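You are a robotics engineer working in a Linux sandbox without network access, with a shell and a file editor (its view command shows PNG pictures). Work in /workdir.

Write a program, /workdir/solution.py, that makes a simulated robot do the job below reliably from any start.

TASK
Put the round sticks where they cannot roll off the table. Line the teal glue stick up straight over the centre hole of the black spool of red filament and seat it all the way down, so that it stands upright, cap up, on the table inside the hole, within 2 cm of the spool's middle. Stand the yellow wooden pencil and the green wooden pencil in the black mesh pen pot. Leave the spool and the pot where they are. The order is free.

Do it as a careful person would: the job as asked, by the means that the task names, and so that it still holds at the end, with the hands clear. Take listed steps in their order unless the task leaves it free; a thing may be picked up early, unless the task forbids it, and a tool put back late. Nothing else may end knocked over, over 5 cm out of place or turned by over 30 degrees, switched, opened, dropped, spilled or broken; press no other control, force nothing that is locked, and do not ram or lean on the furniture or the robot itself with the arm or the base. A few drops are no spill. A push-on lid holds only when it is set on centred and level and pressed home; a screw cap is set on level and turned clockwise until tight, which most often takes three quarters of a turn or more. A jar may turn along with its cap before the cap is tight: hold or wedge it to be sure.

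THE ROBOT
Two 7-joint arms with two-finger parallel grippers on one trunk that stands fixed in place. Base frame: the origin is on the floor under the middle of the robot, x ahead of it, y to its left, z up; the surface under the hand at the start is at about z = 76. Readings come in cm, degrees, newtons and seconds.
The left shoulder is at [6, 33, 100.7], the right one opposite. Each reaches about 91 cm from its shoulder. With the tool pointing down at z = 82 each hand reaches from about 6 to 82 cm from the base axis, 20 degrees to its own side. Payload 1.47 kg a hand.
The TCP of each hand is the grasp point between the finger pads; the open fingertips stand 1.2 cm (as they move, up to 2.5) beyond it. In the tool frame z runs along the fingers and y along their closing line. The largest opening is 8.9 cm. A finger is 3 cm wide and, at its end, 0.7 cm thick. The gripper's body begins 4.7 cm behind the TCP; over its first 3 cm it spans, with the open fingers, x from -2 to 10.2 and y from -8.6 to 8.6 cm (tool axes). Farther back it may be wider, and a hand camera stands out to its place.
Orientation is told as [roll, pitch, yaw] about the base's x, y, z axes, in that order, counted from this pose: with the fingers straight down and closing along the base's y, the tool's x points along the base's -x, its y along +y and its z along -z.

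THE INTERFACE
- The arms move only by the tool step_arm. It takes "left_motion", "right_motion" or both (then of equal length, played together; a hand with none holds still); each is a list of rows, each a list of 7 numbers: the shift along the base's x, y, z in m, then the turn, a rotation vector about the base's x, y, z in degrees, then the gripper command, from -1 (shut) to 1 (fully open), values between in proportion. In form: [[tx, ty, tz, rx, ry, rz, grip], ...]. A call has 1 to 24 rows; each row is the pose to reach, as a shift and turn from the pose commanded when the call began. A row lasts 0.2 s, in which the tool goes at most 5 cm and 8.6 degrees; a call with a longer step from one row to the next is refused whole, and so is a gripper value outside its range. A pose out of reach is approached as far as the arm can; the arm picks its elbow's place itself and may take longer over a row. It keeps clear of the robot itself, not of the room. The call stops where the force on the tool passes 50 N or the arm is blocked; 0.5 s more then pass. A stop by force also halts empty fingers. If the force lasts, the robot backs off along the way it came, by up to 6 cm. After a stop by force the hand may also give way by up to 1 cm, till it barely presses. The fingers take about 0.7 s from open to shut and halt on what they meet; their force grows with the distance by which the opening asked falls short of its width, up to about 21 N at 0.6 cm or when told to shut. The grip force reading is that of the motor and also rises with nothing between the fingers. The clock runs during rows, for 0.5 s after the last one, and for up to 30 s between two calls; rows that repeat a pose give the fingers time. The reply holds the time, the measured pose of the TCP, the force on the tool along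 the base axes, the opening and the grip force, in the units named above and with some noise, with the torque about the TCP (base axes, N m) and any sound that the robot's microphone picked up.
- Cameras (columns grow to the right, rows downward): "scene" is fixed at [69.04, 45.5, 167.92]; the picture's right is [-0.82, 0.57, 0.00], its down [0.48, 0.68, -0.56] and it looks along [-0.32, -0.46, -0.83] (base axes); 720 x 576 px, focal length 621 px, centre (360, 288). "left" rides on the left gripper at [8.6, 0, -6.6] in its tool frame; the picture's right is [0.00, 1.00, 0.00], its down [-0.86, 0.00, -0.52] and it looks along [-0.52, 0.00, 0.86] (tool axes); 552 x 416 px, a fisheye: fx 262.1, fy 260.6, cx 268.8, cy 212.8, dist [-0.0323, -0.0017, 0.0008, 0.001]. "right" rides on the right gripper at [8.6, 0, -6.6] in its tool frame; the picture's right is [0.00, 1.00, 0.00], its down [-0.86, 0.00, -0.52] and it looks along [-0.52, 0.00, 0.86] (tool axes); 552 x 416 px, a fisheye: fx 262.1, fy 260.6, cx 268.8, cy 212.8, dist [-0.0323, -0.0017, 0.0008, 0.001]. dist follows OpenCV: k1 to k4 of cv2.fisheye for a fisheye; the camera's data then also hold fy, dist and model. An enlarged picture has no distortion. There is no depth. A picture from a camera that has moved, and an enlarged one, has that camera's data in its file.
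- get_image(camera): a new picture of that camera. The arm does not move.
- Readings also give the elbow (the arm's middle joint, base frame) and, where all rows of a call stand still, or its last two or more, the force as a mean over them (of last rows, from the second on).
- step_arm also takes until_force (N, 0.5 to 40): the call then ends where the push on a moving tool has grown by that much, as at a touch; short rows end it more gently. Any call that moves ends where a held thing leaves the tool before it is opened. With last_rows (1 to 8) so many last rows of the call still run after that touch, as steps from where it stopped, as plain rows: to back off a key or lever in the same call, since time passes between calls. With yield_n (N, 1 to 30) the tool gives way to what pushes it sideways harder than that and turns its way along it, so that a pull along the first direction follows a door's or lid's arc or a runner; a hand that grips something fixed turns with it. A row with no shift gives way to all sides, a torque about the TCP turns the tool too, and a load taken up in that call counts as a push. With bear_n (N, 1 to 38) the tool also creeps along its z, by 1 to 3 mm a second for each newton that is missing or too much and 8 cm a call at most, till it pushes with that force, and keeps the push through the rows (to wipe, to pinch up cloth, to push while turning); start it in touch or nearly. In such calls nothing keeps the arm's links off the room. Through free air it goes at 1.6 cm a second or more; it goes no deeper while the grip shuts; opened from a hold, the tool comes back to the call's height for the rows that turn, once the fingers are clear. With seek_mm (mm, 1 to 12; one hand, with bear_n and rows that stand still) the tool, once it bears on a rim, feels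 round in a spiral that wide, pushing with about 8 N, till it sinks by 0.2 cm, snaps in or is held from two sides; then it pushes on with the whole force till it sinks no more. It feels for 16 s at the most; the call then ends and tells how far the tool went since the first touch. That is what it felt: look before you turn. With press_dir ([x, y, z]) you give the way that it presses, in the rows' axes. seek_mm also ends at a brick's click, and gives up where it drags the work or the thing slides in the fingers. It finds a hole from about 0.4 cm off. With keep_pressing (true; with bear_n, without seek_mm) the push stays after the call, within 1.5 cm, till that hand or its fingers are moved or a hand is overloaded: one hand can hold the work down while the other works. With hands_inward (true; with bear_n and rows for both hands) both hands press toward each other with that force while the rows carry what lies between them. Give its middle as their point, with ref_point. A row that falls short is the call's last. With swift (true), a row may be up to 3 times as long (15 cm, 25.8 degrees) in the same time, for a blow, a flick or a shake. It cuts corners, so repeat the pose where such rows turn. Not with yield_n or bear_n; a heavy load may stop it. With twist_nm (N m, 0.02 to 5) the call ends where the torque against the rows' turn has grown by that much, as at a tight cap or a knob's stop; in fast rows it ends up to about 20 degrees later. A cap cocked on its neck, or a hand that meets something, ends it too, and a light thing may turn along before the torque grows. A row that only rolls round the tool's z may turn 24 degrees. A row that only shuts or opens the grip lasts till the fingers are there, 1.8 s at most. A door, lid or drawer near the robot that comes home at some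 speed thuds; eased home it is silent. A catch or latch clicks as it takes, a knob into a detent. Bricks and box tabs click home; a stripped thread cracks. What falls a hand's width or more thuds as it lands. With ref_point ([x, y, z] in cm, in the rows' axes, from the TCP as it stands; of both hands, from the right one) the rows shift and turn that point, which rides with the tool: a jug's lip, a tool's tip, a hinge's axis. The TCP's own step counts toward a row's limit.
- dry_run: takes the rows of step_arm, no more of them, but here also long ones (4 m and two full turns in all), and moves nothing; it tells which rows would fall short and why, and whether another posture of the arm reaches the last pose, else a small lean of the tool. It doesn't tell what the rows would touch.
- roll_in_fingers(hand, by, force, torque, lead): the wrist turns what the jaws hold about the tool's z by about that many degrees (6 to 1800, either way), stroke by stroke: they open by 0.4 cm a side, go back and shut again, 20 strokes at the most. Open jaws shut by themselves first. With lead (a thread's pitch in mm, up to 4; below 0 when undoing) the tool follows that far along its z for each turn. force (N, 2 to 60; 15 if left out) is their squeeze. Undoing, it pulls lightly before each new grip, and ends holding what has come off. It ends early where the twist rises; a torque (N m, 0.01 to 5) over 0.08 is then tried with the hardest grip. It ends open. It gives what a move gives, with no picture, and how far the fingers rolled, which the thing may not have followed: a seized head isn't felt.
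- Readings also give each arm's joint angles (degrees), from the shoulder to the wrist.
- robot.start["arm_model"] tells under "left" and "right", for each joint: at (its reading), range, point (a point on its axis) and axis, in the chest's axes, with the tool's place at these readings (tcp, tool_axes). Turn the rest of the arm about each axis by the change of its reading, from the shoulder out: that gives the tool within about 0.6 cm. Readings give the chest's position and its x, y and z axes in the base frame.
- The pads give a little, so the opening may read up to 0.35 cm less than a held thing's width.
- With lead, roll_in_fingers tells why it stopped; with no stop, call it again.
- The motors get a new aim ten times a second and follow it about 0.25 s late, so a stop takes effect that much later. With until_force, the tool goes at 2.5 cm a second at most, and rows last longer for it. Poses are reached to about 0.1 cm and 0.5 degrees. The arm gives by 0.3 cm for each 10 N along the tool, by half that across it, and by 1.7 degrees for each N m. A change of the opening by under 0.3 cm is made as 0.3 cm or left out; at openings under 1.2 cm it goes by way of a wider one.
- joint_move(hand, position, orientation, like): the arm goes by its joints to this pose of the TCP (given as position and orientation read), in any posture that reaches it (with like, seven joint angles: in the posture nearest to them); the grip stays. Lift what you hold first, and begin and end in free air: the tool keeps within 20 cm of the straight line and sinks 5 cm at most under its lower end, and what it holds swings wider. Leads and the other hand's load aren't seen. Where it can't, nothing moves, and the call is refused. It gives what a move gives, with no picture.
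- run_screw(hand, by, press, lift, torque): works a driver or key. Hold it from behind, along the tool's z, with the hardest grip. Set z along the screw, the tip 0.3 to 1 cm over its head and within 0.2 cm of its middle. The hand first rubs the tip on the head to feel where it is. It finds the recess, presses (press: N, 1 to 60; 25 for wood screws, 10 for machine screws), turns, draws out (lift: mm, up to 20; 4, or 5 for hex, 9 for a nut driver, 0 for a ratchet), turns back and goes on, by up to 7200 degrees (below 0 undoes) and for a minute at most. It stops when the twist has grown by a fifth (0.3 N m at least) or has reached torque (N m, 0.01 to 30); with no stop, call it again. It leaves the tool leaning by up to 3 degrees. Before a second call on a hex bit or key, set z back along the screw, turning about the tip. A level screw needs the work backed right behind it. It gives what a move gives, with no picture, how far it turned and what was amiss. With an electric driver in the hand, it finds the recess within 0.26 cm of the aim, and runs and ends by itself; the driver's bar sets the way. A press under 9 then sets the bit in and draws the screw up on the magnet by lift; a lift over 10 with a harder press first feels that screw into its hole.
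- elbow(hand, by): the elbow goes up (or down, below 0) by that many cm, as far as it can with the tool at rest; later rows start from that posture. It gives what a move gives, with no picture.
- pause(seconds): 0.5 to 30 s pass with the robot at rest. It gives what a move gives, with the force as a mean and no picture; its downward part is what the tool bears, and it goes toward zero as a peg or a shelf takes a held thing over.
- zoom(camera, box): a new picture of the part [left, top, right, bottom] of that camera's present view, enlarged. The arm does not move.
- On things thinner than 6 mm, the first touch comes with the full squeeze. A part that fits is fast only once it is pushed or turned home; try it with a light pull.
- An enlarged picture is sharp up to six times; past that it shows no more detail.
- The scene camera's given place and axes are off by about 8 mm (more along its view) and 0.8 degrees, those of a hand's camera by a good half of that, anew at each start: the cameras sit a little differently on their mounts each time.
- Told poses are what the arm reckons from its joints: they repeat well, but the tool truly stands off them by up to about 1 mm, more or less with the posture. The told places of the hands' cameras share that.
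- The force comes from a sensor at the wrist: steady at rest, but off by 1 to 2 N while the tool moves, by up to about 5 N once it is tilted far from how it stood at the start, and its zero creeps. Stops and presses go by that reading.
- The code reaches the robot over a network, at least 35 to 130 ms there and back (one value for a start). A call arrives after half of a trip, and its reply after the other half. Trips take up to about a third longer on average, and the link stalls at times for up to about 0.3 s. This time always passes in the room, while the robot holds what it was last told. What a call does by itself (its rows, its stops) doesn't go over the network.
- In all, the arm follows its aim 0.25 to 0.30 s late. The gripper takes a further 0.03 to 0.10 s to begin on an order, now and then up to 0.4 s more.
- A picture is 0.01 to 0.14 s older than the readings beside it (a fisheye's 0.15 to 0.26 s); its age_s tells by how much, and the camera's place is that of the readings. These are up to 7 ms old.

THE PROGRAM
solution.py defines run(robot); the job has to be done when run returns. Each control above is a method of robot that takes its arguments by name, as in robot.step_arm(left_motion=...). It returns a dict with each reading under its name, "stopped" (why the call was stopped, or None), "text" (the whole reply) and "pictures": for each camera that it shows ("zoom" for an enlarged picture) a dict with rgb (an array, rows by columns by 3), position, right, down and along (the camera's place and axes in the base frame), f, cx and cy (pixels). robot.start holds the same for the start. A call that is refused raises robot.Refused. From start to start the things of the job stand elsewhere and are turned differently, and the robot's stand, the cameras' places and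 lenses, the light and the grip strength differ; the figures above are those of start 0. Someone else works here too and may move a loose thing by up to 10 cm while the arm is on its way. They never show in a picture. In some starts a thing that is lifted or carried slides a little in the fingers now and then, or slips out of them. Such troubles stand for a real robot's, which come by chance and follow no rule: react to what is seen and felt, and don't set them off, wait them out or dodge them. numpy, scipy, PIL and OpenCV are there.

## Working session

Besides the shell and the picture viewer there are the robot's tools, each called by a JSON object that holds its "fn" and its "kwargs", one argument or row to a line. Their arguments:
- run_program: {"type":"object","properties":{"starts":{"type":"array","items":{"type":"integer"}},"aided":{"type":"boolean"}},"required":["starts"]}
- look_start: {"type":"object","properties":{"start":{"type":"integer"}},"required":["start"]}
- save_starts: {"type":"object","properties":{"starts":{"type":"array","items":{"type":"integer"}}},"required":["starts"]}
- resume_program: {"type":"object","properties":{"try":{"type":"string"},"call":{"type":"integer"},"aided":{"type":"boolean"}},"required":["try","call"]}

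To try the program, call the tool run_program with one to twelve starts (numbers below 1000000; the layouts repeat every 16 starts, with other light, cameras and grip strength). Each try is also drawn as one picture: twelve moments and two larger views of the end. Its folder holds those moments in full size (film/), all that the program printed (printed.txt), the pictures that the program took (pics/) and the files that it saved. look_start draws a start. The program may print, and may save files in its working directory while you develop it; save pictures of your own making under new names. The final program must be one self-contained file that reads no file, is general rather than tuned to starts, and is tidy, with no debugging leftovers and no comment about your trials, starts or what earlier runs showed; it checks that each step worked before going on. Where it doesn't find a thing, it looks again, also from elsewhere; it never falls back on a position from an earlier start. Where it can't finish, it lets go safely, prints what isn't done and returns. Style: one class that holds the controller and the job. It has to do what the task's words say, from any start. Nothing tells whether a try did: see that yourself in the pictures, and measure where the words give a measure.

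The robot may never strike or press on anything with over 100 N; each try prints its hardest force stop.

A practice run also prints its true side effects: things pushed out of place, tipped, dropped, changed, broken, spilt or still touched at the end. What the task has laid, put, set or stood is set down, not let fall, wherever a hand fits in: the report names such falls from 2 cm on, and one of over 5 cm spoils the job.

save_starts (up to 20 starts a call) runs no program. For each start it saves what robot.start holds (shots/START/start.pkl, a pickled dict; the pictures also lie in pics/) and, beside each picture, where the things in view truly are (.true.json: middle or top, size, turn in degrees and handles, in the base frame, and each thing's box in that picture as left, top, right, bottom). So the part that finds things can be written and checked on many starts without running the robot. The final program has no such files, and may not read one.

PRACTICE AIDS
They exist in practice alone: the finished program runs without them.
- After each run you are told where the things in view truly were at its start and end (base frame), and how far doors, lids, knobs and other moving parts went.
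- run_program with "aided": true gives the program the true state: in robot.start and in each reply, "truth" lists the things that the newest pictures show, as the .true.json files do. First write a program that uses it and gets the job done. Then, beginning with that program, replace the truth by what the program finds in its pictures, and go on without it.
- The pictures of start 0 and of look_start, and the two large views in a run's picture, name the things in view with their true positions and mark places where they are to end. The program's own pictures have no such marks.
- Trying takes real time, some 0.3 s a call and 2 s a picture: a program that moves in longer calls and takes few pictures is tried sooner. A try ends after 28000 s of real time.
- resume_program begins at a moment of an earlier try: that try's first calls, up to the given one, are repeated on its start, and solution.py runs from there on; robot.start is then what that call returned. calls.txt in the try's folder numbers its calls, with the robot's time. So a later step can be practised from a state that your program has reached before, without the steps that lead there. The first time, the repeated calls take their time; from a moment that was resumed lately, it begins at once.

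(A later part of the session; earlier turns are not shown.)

View /tmp/a.png

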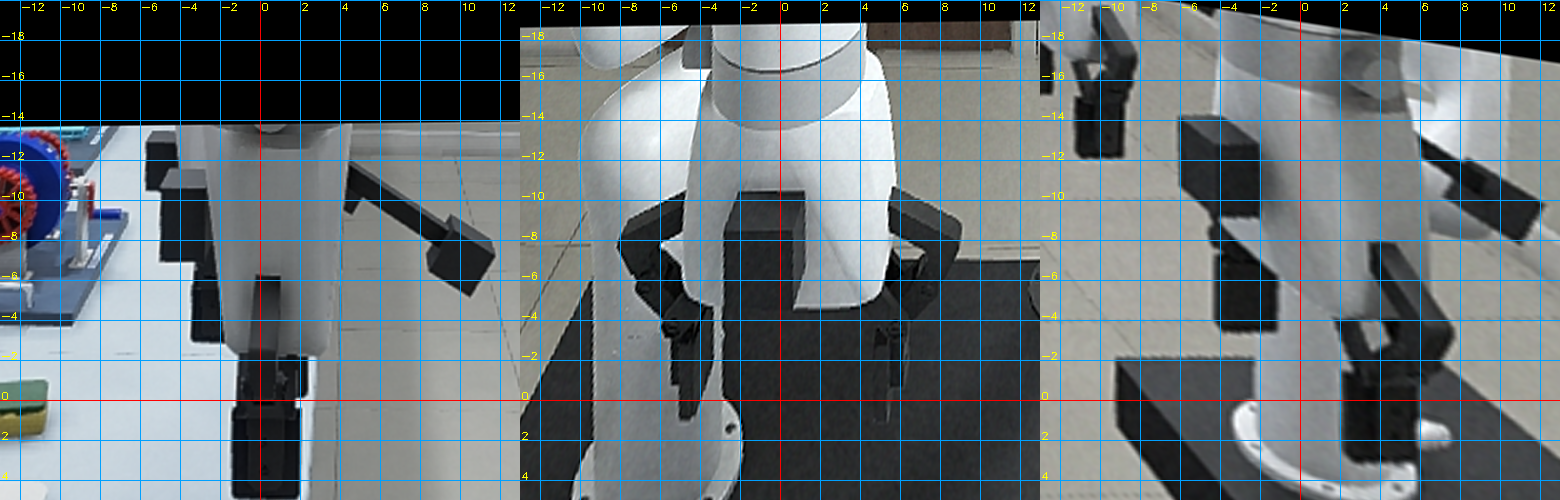

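```bash
cd /workdir; cat > dev/proto.py <<'EOF'
import numpy as np
from scipy.spatial.transform import Rotation as Rot
R0=np.diag([-1.,1.,-1.]); SIDE={'left':1,'right':-1}; TZ=76.
def rot(e): return Rot.from_euler('xyz',e,degrees=True).as_matrix()@R0
def tip(g): return 1.2+np.sqrt(5.5**2-(g/2-0.9)**2)-4.204
class P:
    def __init__(s,robot):
        s.r=robot; s.st=robot.start; s.grip={'left':1.,'right':1.}; s.yaw={'left':0.,'right':0.}; s.last={}; s.truth=robot.start['truth']
        s.home={h:(robot.start[h+'_joint angles']) for h in SIDE}
    def take(s,r):
        if 'time_s' in r: s.st=r
        if r.get('truth'): s.truth=r['truth']
        return r
    def pose(s,h):
        e=np.array(s.st[h+'_orientation'],float); e[2]+=360*round((s.yaw[h]-e[2])/360); s.yaw[h]=e[2]
        return np.r_[s.st[h+'_position'],e]
    def rows(s,h,ways,step,ang,ease):
        a=p0=s.pose(h); out=[]
        for b in ways:
            d=b-a; n=max(1,int(np.ceil((1.5 if ease else 1)*max(np.linalg.norm(d[:3])/step,np.linalg.norm(d[3:])/ang))))
            for k in range(1,n+1):
                t=k/n; out.append(a+d*(t*t*(3-2*t) if ease else t))
            a=b
        return out
    def rel(s,h,poses):
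        p0=s.pose(h); Ra=rot(p0[3:]); rows=[]; prev=np.zeros(3)
        for p in poses:
            v=np.degrees(Rot.from_matrix(rot(p[3:])@Ra.T).as_rotvec()); n=np.linalg.norm(v)
            if n>1:
                v=min((v*(1+360*k/n) for k in (-1,0,1)),key=lambda x:np.linalg.norm(x-prev))
            prev=v; rows.append([float(x) for x in np.r_[(p-p0)[:3]/100,v,s.grip[h]]])
        return rows
    def move(s,h,*ways,step=4.3,ang=7.3,ease=True,**kw):
        poses=s.rows(h,[np.array(w,float) for w in ways],step,ang,ease)
        while poses:
            part,poses=poses[:22],poses[22:]
            s.take(s.r.step_arm(**{h+'_motion':s.rel(h,part)},**kw)); s.yaw[h]=part[-1][5]
            if s.st['stopped']: break
        return s.st
    def dry(s,h,ways):
        poses=s.rows(h,[np.array(w,float) for w in ways],60,60,False)
        r=s.r.dry_run(**{h+'_motion':s.rel(h,poses)}); return r['text']
    def setgrip(s,h,gap):
        s.grip[h]=float(np.clip(gap/8.89*2-1,-1,1)); s.take(s.r.step_arm(**{h+'_motion':[[0,0,0,0,0,0,s.grip[h]]]}))
    def show(s,h,tag='',name=None,pic=False):
        if pic:
            s.take(s.r.get_image(camera='left' if h=='right' else 'right')); s.take(s.r.get_image(camera=h)); s.take(s.r.get_image(camera='scene'))
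        print(f"{tag:9s}",'t',s.st['time_s'],s.st[h+'_position'],s.st[h+'_orientation'],'F',s.st[h+'_force'],'gap',s.st[h+'_finger_gap'],'gf',s.st[h+'_gripper_force'],[round(x) for x in s.st[h+'_joint angles']],'elb',round(s.st[h+'_elbow'][2]),(s.st['stopped'] or '')[:150], s.st.get('sound',''))
        if name:
            p=s.pose(h); R=rot(p[3:])
            t=min([t for t in s.truth if t['name']==name],key=lambda t:np.linalg.norm(np.array(t['centre'])-p[:3]),default=None)
            if t: print('          in tool',np.round(R.T@(np.array(t['centre'])-p[:3]),2),t['centre'],t['yaw'],t['tilt'],t['foot_top_z'])
    def get(s,name,near=None):
        s.take(s.r.get_image(camera='scene'))
        ts=[t for t in s.truth if t['name']==name]
        if near is not None: ts.sort(key=lambda t:np.linalg.norm(np.array(t['centre'])[:2]-near[:2]))
        if ts and (near is None or np.linalg.norm(np.array(ts[0]['centre'])[:2]-near[:2])<12): s.last[name]=ts[0]
        return s.last.get(name)
    def w2yaw(s,h,xy,w):
        return np.degrees(np.arctan2(xy[1]-33*SIDE[h],xy[0]-6))+SIDE[h]*w
    def park(s,h): 
        s.move(h,[34,34*SIDE[h],110,-25*SIDE[h],0,SIDE[h]*30])
    def glue(s):
        h='left'; g=s.get('glue stick'); 
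        sp=s.get('filament spool') or next((t for t in s.r.start['truth'] if t['name']=='filament spool'),None)
        c=np.array(g['centre']); y=s.w2yaw(h,c,60)
        for k in range(3):
            s.move(h,[c[0],c[1],94,0,0,y]); s.show(h,'hover',pic=True); g=s.get('glue stick'); c2=np.array(g['centre'])
            if np.linalg.norm(c2-c)<.3: break
            print('MOVED glue',c,c2); c=c2
        s.move(h,[c[0],c[1],83.9,0,0,y]); s.show(h,'down','glue stick'); s.setgrip(h,0); s.show(h,'shut','glue stick')
        s.move(h,[c[0],c[1],96,0,0,y]); s.show(h,'lifted','glue stick',pic=True)
        sp=s.get('filament spool') or sp
        if sp is None: print('no spool'); t=c
        else: t=np.array(sp['centre'])
        s.move(h,[t[0],t[1],96,0,0,y]); s.show(h,'over','glue stick',pic=True)
        sp=s.get('filament spool') or sp
        if sp is not None:
            if np.linalg.norm(np.array(sp['centre'])-t)>.3: print('MOVED spool')
            t=np.array(sp['centre'])
        s.move(h,[t[0],t[1],90.5,0,0,y]); s.show(h,'low','glue stick')
        s.move(h,[t[0],t[1],82.9,0,0,y],step=.5,ease=False,until_force=3); s.show(h,'seated','glue stick')
        s.setgrip(h,6); s.show(h,'open','glue stick')
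        s.move(h,[t[0],t[1],98,0,0,y]); s.show(h,'up','glue stick',pic=True); s.setgrip(h,9)
    def pencil(s,h,near,a,lam,off):
        t=s.get('pencil',near)
        for k in range(3):
            c=np.array(t['centre']); pot=np.array(s.get('pen pot')['centre']); cands=[]
            obs=[(pot,4),(np.array(s.last['filament spool']['centre']),7)] if 'filament spool' in s.last else [(pot,4)]
            for e in (0,180):
                psi=t['yaw']+e; u=np.array([np.cos(np.radians(psi)),np.sin(np.radians(psi)),0]); q=c-u*4.8
                az=s.w2yaw(h,q,0); w=(SIDE[h]*(psi-az))%360; psi=az+SIDE[h]*w
                R=rot([0,-a,psi]); low=2.48*np.cos(np.radians(a))+1.5*np.sin(np.radians(a))
                corner=R@np.array([1.5*(a>0),0,2.48]); p=q-corner; p[2]=TZ+low
                clear=min(np.linalg.norm((q-u*k2-o)[:2])-r for o,r in obs for k2 in (0,5,9))
                cands.append((abs(w-180)/60+10*max(0,4.5-clear),psi,p,u,w,clear))
            _,psi,p,u,w,clear=min(cands,key=lambda x:x[0]); print('pick w',round(w),'clear',round(clear,1))
            s.move(h,np.r_[p[:2],96,0,-a,psi]); s.show(h,'hover',pic=True); t=s.get('pencil',c)
            if np.linalg.norm(np.array(t['centre'])-c)<.3: break
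            print('MOVED pencil',c,t['centre'])
        s.setgrip(h,3); s.move(h,np.r_[p+[0,0,2],0,-a,psi]); s.show(h,'low','pencil'); s.r.get_image(camera=h)
        s.move(h,np.r_[p-[0,0,1],0,-a,psi],step=.3,ease=False,until_force=3); s.show(h,'touch','pencil')
        q=s.pose(h); s.move(h,q+[0,0,.06,0,0,0]); s.show(h,'eased'); s.setgrip(h,0); s.show(h,'shut','pencil')
        s.move(h,np.r_[p[:2],92,0,-a,psi]); s.show(h,'lifted','pencil',pic=True)
        phi=90-lam-a; R=rot([0,-a,psi]); ut=R.T@u; foot=R.T@(c+u*8.6-p)
        def place(pot,w):
            y=s.w2yaw(h,pot,w); R=rot([0,phi,y]); uw=R@ut; hh=-np.array([np.cos(np.radians(y)),np.sin(np.radians(y)),0])
            f=np.r_[pot[:2],76.6]-hh*4.65*np.tan(np.radians(lam))+off*np.array([-hh[1],hh[0],0]); p=f-R@foot
            return [np.r_[p-uw*k,0,phi,y] for k in (13.5,1.5,-1.)],hh
        for w in (180,150,210,120,240,90,270):
            ways,hh=place(pot,w); up=np.r_[p[:2],100,0,-a,psi]; r=s.dry(h,[up]+ways); print('dry',w,r[:150])
            if 'short' not in r or 'no row' in r: break
        back=ways[0]-np.r_[hh*9,0,0,0]
        s.move(h,up,back); s.show(h,'standoff','pencil',pic=True)
        pot2=np.array(s.get('pen pot')['centre'])
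        if np.linalg.norm(pot2-pot)>.3: print('MOVED pot',pot,pot2); ways,hh=place(pot2,w)
        s.move(h,ways[0]); s.show(h,'over','pencil',pic=True)
        s.move(h,ways[1]); s.show(h,'in','pencil')
        s.move(h,ways[2],step=.3,ease=False,until_force=2); s.show(h,'floor','pencil')
        s.setgrip(h,2.5); s.show(h,'open','pencil'); q=s.pose(h); q[:3]-=rot(q[3:])[:,2]*6
        s.move(h,q,q+[0,0,10,0,0,0]); s.show(h,'back','pencil',pic=True); s.setgrip(h,9)
        s.park(h); s.show(h,'park')
def run(robot):
    s=P(robot); pens=sorted([np.array(t['centre']) for t in s.truth if t['name']=='pencil'],key=lambda c:-c[1])
    for t in s.truth: s.last[t['name']]=t
    s.park('right'); s.show('right','park')
    s.glue()
    s.pencil('left',pens[0],0,18,0)
    s.pencil('right',pens[1],20,15,1.6)
    for c in ('scene','left','right'): robot.get_image(camera=c)
    print([t for t in robot.get_image(camera='scene')['truth'] if t['name'] in ('pencil','pen pot','glue stick')])
EOF
cp dev/proto.py solution.py
```

```text
(no output)
```

{"fn": "run_program", "kwargs": {
  "starts": [0],
  "aided": true
}}

```text
start 0: the program ran to its end; ended at 107 s after 108 calls; force stops 0; side effects: none; picture: runs/003_start0/film.png
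truly, at the start (base frame, cm): glue stick middle [39.6, 13.2, 80.8], turned 163.0 degrees; table near end top [55.0, -2.0, 76.0], turned -90.0 degrees; pencil middle [48.1, 29.0, 76.4], turned -6.0 degrees; pen pot middle [57.3, -23.2, 80.9], turned -143.0 degrees; pencil middle [54.5, -40.1, 76.4], turned -42.0 degrees; filament spool middle [56.5, 7.6, 78.2], turned -90.0 degrees
truly, at the end (base frame, cm): glue stick middle [56.4, 7.6, 80.8], turned 163.0 degrees; table near end top [55.0, -2.0, 76.0], turned -90.0 degrees; pencil middle [58.3, -24.4, 83.6], turned -51.0 degrees; pen pot middle [57.3, -23.2, 80.9], turned -143.0 degrees; pencil middle [54.7, -37.4, 76.4], turned -39.0 degrees; parts scale tare button middle [64.4, 28.5, 77.9], slid to -0.0 (shut 0.0, open 0.2)
truly, parts that move: parts scale tare button slides from 0 (shut) to 2 (open) mm: -0 at the start, -0 to -0 on the way, -0 at the end; printer switch turns from -12 (shut) to 12 (open) degrees: -12 at the start, -12 to -12 on the way, -12 at the end; print key slides from 0 (shut) to 2 (open) mm: -0 at the start, -0 to -0 on the way, -0 at the end; bed carriage slides from 0 (shut) to 130 (open) mm: 0 at the start, 0 to 0 on the way, 0 at the end; printer stop key slides from 0 (shut) to 2 (open) mm: -0 at the start, -0 to -0 on the way, -0 at the end; print head slides from -60 (shut) to 60 (open) mm: 0 at the start, 0 to 0 on the way, 0 at the end; filament dryer switch turns from -12 (shut) to 12 (open) degrees: -12 at the start, -12 to -12 on the way, -12 at the end; filament dryer lid turns from 0 (shut) to 105 (open) degrees: -0 at the start, -0 to -0 on the way, -0 at the end
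F [-0.7, 0.4, 0.1] gap 0.66 gf 20.4 [2, 39, -21, 93, 23, 71, 14] elb 120  
          in tool [-3.1   0.13  3.86] [54.4, -40.2, 76.4] -40.0 12 [75.9, 76.8]
lifted    t 83.1 [57.65, -42.95, 91.96] [0.0, -19.7, 138.0] F [0.1, 0.5, 0.0] gap 0.66 gf 20.8 [3, 29, -23, 86, 18, 86, 18] elb 124  
          in tool [-3.11  0.13  3.94] [54.4, -40.2, 89.3] -41.0 12 [88.8, 89.8]
dry 180 every row is in reach
standoff  t 86.3 [55.53, -36.1, 100.8] [0.1, 4.8, 155.7] F [-0.6, 0.0, 0.2] gap 0.0 gf 17.1 [16, 0, -19, 111, -2, 64, 22] elb 130 stopped in row 11 (right hand): the held thing left the tool; the commanded pose is now the measured one 
          in tool [ -3.72 -11.83  16.93] [58.3, -24.4, 83.6] -51.0 56 [76.3, 90.9]
over      t 90.0 [60.15, -21.05, 102.74] [0.5, 55.2, -168.9] F [-0.3, 1.1, -1.4] gap 0.0 gf 17.2 [-51, -8, 51, 136, -66, -14, 64] elb 130  
          in tool [-17.12   2.85   8.93] [58.3, -24.4, 83.6] -51.0 56 [76.3, 90.9]
in        t 92.0 [57.13, -21.61, 90.92] [-0.3, 54.9, -169.4] F [-0.4, 0.4, -1.7] gap 0.0 gf 17.6 [-101, -28, 103, 150, -32, -42, 45] elb 126  
          in tool [-5.62  2.98  4.71] [58.3, -24.4, 83.6] -51.0 56 [76.3, 90.9]
floor     t 94.3 [56.47, -21.73, 88.76] [-0.3, 54.9, -169.4] F [-0.5, 0.5, -2.1] gap 0.0 gf 17.0 [-105, -33, 108, 151, -30, -47, 45] elb 124  
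          in tool [-3.47  2.98  4.02] [58.3, -24.4, 83.6] -51.0 56 [76.3, 90.9]
open      t 95.3 [56.47, -21.73, 88.76] [-0.3, 54.9, -169.4] F [-0.4, 0.6, -1.7] gap 2.5 gf 0.1 [-105, -33, 108, 151, -30, -47, 45] elb 124  
          in tool [-3.47  2.98  4.02] [58.3, -24.4, 83.6] -51.0 56 [76.3, 90.9]
back      t 97.4 [51.58, -22.69, 102.21] [-0.4, 55.0, -169.5] F [-0.2, 1.0, -1.8] gap 2.5 gf 0.1 [-41, -25, 34, 148, -82, -25, 81] elb 129  
          in tool [-11.63   3.02  15.81] [58.3, -24.4, 83.6] -51.0 56 [76.3, 90.9]
park      t 106.7 [34.01, -34.02, 109.97] [24.9, 0.1, -30.2] F [-0.2, 0.4, -0.5] gap 8.89 gf 0.1 [-42, -16, 13, 115, -151, -81, -4] elb 130  
[{'name': 'glue stick', 'centre': [56.4, 7.6, 80.8], 'size': [2.5, 2.4, 9.7], 'yaw': 163.0, 'tilt': 0, 'foot_top_z': [76.0, 85.7]}, {'name': 'pencil', 'centre': [58.3, -24.4, 83.6], 'size': [17.2, 0.8, 0.8], 'yaw': -51.0, 'tilt': 56, 'foot_top_z': [76.3, 90.9]}, {'name': 'pen pot', 'centre': [57.3, -23.2, 80.9], 'size': [8.0, 8.0, 9.8], 'yaw': -143.0, 'tilt': 0, 'foot_top_z': [76.0, 85.8]}, {'name': 'pencil', 'centre': [54.7, -37.4, 76.4], 'size': [17.2, 0.8, 0.8], 'yaw': -39.0, 'tilt': 36, 'foot_top_z': [75.8, 76.9]}]
```

```bash
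cd /workdir/runs/003_start0; head -62 printed.txt | cut -c1-215
```

```text
park      t 2.5 [34.01, -33.99, 110.0] [25.1, -0.1, -30.1] F [0.1, 0.6, 0.0] gap 8.89 gf 0.2 [46, -67, -36, 137, -18, 82, -128] elb 116  
hover     t 5.2 [39.57, 13.21, 93.99] [0.0, 0.0, 29.4] F [-0.3, 0.1, -0.6] gap 8.89 gf 0.0 [55, -15, -23, 136, -7, 58, -115] elb 130  
down      t 7.0 [39.66, 13.23, 83.95] [0.0, 0.0, 29.3] F [-0.4, 0.2, 0.1] gap 8.89 gf 0.0 [55, -3, -24, 144, -2, 39, -119] elb 130  
          in tool [0.07 0.   3.15] [39.6, 13.2, 80.8] 163.0 0 [76.0, 85.7]
shut      t 8.7 [39.65, 13.23, 83.95] [-0.1, 0.0, 29.3] F [-0.3, 0.1, 0.4] gap 2.5 gf 20.7 [55, -3, -24, 144, -2, 39, -119] elb 130  
          in tool [0.06 0.   3.05] [39.6, 13.2, 80.9] 163.0 0 [76.0, 85.7]
lifted    t 10.5 [39.56, 13.2, 95.97] [0.1, 0.0, 29.7] F [-0.1, -0.2, -0.6] gap 2.5 gf 20.7 [56, -16, -24, 133, -7, 62, -114] elb 130  
          in tool [0.05 0.02 3.07] [39.5, 13.2, 92.9] 163.0 0 [88.0, 97.7]
over      t 13.0 [56.51, 7.55, 95.99] [0.1, 0.0, 29.8] F [-0.3, -0.3, -0.5] gap 2.5 gf 20.7 [49, 20, -26, 94, 10, 68, -130] elb 127  
          in tool [ 0.03 -0.04  3.09] [56.5, 7.5, 92.9] 163.0 0 [88.0, 97.7]
low       t 14.7 [56.55, 7.55, 90.55] [-0.1, 0.0, 29.3] F [-0.1, -0.2, -0.2] gap 2.5 gf 20.6 [50, 24, -28, 99, 12, 60, -132] elb 126  
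          in tool [ 0.07 -0.01  3.05] [56.5, 7.5, 87.5] 163.0 0 [82.6, 92.3]
seated    t 18.4 [56.42, 7.67, 83.95] [-0.1, 0.0, 29.3] F [-0.5, 0.4, 0.6] gap 2.5 gf 20.9 [48, 28, -25, 104, 15, 51, -134] elb 124 stopped in row 16 (left hand): the force on the tool changed by as much as was aske
          in tool [ 0.05 -0.05  3.05] [56.4, 7.6, 80.9] 163.0 0 [76.0, 85.7]
open      t 19.7 [56.42, 7.66, 83.95] [-0.1, 0.0, 29.3] F [0.0, 0.1, 0.0] gap 6.04 gf 0.1 [48, 28, -25, 104, 15, 51, -134] elb 124  
          in tool [ 0.05 -0.04  3.15] [56.4, 7.6, 80.8] 163.0 0 [76.0, 85.7]
up        t 21.3 [56.48, 7.65, 97.96] [0.1, 0.0, 29.8] F [-0.3, -0.2, -0.5] gap 6.04 gf 0.1 [48, 20, -25, 92, 8, 71, -129] elb 127  
          in tool [ 0.09 -0.03 17.16] [56.4, 7.6, 80.8] 163.0 0 [76.0, 85.7]
pick w 179 clear 13.4
hover     t 30.4 [52.86, 28.5, 95.95] [0.2, 0.1, 173.9] F [-0.6, -0.6, 0.1] gap 8.85 gf 0.1 [49, 1, -43, 118, 1, 62, -1] elb 130  
low       t 34.4 [52.82, 28.55, 80.43] [-0.3, -0.1, 173.8] F [-0.5, -0.2, 0.0] gap 3.04 gf 0.0 [47, 20, -42, 127, 20, 40, -15] elb 127  
          in tool [-4.73  0.08  4.04] [48.1, 29.0, 76.4] -6.0 0 [76.0, 76.8]
touch     t 36.9 [52.91, 28.54, 78.48] [-0.2, -0.1, 174.2] F [-0.1, 0.0, -0.3] gap 3.0 gf 0.0 [45, 23, -39, 127, 23, 37, -17] elb 126 stopped in row 9 (left hand): the force on the tool changed by as much as was ask
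          in tool [-4.83  0.04  2.09] [48.1, 29.0, 76.4] -6.0 0 [76.0, 76.8]
eased     t 37.7 [52.91, 28.52, 78.48] [-0.2, -0.1, 174.2] F [-0.2, 0.1, 0.0] gap 3.0 gf 0.0 [45, 23, -39, 127, 23, 37, -17] elb 126  
shut      t 38.8 [52.9, 28.49, 78.5] [0.0, -0.2, 174.2] F [0.0, -0.2, 0.0] gap 0.7 gf 20.9 [45, 23, -39, 127, 24, 38, -17] elb 126  
          in tool [-4.82 -0.02  2.12] [48.1, 29.0, 76.4] -6.0 6 [76.0, 76.8]
lifted    t 40.4 [52.89, 28.5, 92.04] [-0.1, -0.2, 174.2] F [-0.1, -0.4, -0.2] gap 0.7 gf 21.2 [51, 5, -46, 121, 4, 56, -3] elb 130  
          in tool [-4.81 -0.01  2.06] [48.1, 29.0, 90.0] -6.0 11 [89.5, 90.4]
dry 180 every row is in reach
standoff  t 45.7 [54.48, -20.06, 102.83] [0.2, 72.3, 132.2] F [0.0, 0.7, 0.3] gap 0.66 gf 20.8 [66, 30, -27, 112, -16, -34, 24] elb 124  
          in tool [-4.82  0.05  2.11] [54.8, -20.5, 97.6] -48.0 73 [89.2, 105.9]
over      t 47.6 [60.51, -26.81, 102.83] [-1.1, 72.1, 131.5] F [-0.1, 0.8, -0.1] gap 0.66 gf 20.6 [56, 44, -18, 85, -20, -22, 29] elb 118  
          in tool [-4.9   0.01  2.16] [60.9, -27.2, 97.5] -49.0 73 [89.2, 105.9]
in        t 49.6 [58.07, -24.0, 91.42] [0.4, 72.1, 132.8] F [-0.4, 0.9, 0.5] gap 0.66 gf 21.1 [64, 53, -26, 96, -11, -39, 28] elb 115  
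          in tool [-4.9   0.01  2.13] [58.4, -24.4, 86.1] -47.0 73 [77.8, 94.5]
floor     t 51.7 [57.77, -23.72, 89.93] [0.4, 72.1, 132.8] F [-0.2, 0.6, 1.6] gap 0.66 gf 20.7 [64, 54, -26, 96, -9, -41, 27] elb 114 stopped in row 7 (left hand): the force on the tool changed by as much as was ask
          in tool [-4.82  0.    2.09] [58.1, -24.1, 84.7] -47.0 73 [76.3, 93.0]
open      t 53.0 [57.77, -23.72, 89.92] [0.4, 72.1, 132.8] F [-0.6, 0.7, 0.6] gap 2.5 gf 0.0 [64, 54, -26, 96, -9, -41, 27] elb 114  
          in tool [-5.75  0.05  2.76] [58.3, -24.4, 83.6] -51.0 56 [76.3, 90.9]
back      t 55.0 [53.83, -19.44, 101.75] [0.3, 72.0, 132.8] F [-0.5, 0.6, 0.3] gap 2.5 gf 0.0 [68, 30, -28, 114, -14, -35, 23] elb 124  
          in tool [-15.2    0.03  11.96] [58.3, -24.4, 83.6] -51.0 56 [76.3, 90.9]
park      t 63.5 [33.97, 33.97, 109.98] [-25.1, -0.1, 29.8] F [-0.6, 0.0, 0.4] gap 8.89 gf 0.1 [29, -21, -39, 113, -170, -74, 19] elb 129  
pick w 211 clear 16.1
hover     t 73.4 [57.63, -42.89, 95.94] [0.0, -20.1, 138.0] F [-0.2, 0.3, -0.5] gap 8.89 gf 0.1 [2, 28, -23, 81, 18, 92, 20] elb 124  
low       t 77.0 [57.61, -43.0, 80.85] [0.0, -20.1, 138.0] F [-0.1, 0.0, 0.0] gap 2.96 gf 0.0 [3, 37, -22, 93, 22, 73, 14] elb 121  
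          in tool [-2.46 -0.07  5.64] [54.5, -40.1, 76.4] -42.0 0 [76.0, 76.8]
touch     t 79.5 [57.63, -42.94, 78.85] [0.0, -20.1, 138.0] F [-0.3, 0.4, 0.4] gap 2.96 gf 0.1 [2, 39, -21, 93, 23, 70, 14] elb 120 stopped in row 9 (right hand): the force on the tool changed by as much as was aske
          in tool [-3.13 -0.02  3.75] [54.5, -40.1, 76.4] -42.0 0 [76.0, 76.8]
eased     t 80.4 [57.63, -42.93, 78.85] [0.0, -20.1, 138.0] F [-0.4, 0.3, -0.2] gap 2.96 gf 0.0 [2, 39, -21, 93, 23, 70, 14] elb 120  
shut      t 81.5 [57.64, -42.94, 78.96] [0.0, -20.1, 138.0] F [-0.7, 0.4, 0.1] gap 0.66 gf 20.4 [2, 39, -21, 93, 23, 71, 14] elb 120  
          in tool [-3.1   0.13  3.86] [54.4, -40.2, 76.4] -40.0 12 [75.9, 76.8]
lifted    t 83.1 [57.65, -42.95, 91.96] [0.0, -19.7, 138.0] F [0.1, 0.5, 0.0] gap 0.66 gf 20.8 [3, 29, -23, 86, 18, 86, 18] elb 124  
          in tool [-3.11  0.13  3.94] [54.4, -40.2, 89.3] -41.0 12 [88.8, 89.8]
dry 180 every row is in reach
standoff  t 86.3 [55.53, -36.1, 100.8] [0.1, 4.8, 155.7] F [-0.6, 0.0, 0.2] gap 0.0 gf 17.1 [16, 0, -19, 111, -2, 64, 22] elb 130 stopped in row 11 (right hand): the held thing left the tool; the commanded pose is n
          in tool [ -3.72 -11.83  16.93] [58.3, -24.4, 83.6] -51.0 56 [76.3, 90.9]
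over      t 90.0 [60.15, -21.05, 102.74] [0.5, 55.2, -168.9] F [-0.3, 1.1, -1.4] gap 0.0 gf 17.2 [-51, -8, 51, 136, -66, -14, 64] elb 130  
          in tool [-17.12   2.85   8.93] [58.3, -24.4, 83.6] -51.0 56 [76.3, 90.9]
in        t 92.0 [57.13, -21.61, 90.92] [-0.3, 54.9, -169.4] F [-0.4, 0.4, -1.7] gap 0.0 gf 17.6 [-101, -28, 103, 150, -32, -42, 45] elb 126  
          in tool [-5.62  2.98  4.71] [58.3, -24.4, 83.6] -51.0 56 [76.3, 90.9]
floor     t 94.3 [56.47, -21.73, 88.76] [-0.3, 54.9, -169.4] F [-0.5, 0.5, -2.1] gap 0.0 gf 17.0 [-105, -33, 108, 151, -30, -47, 45] elb 124  
```

View /workdir/runs/003_start0/film.png

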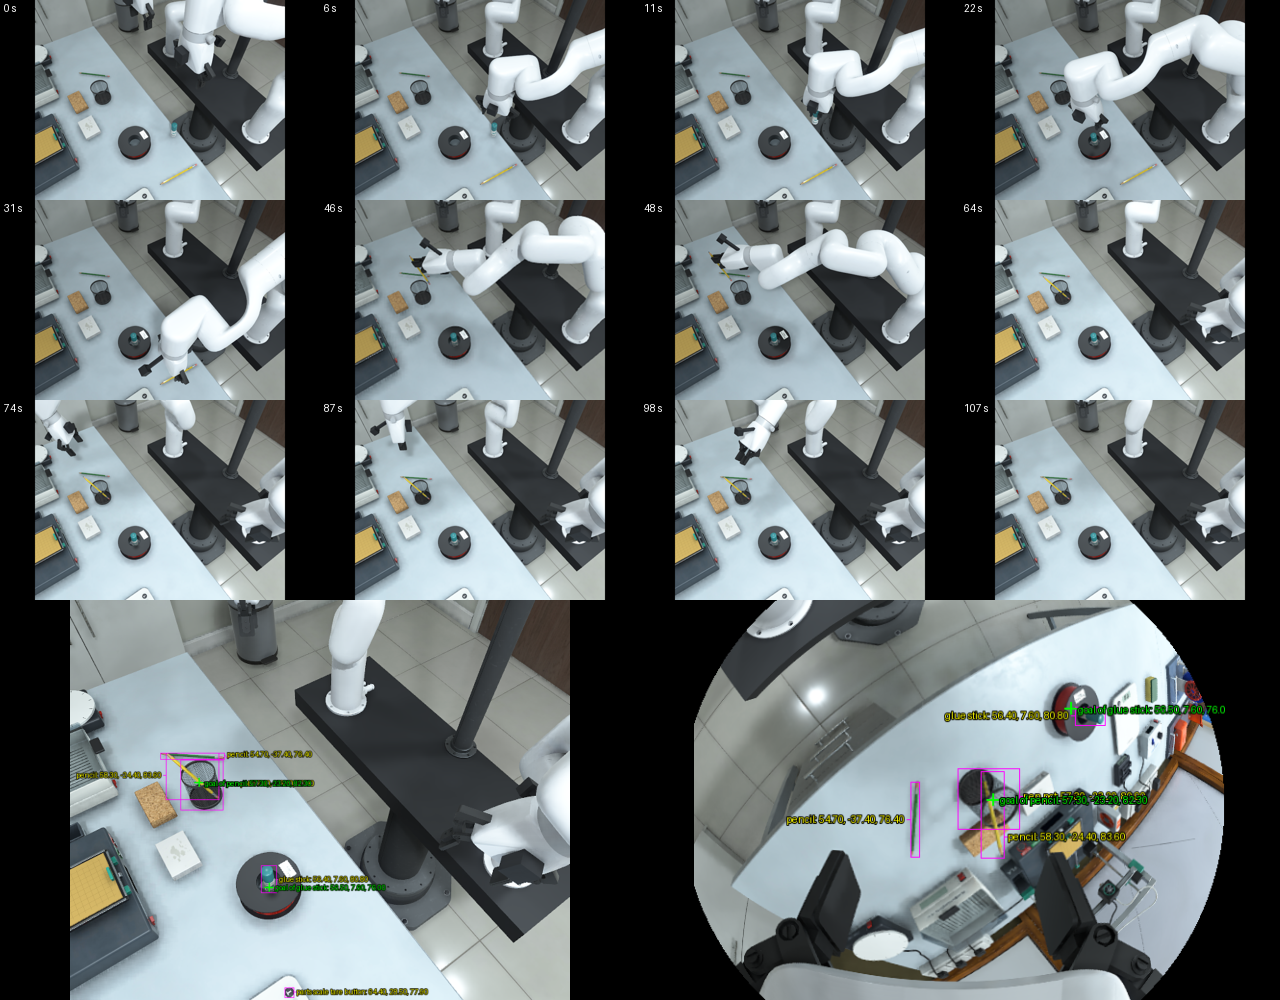

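```bash
cd /workdir; sed -i "s/s.pencil('right',pens\[1\],20,15,1.6)/s.pencil('right',pens[1],0,15,1.8)/" dev/proto.py; cp dev/proto.py solution.py
```

```text
(no output)
```

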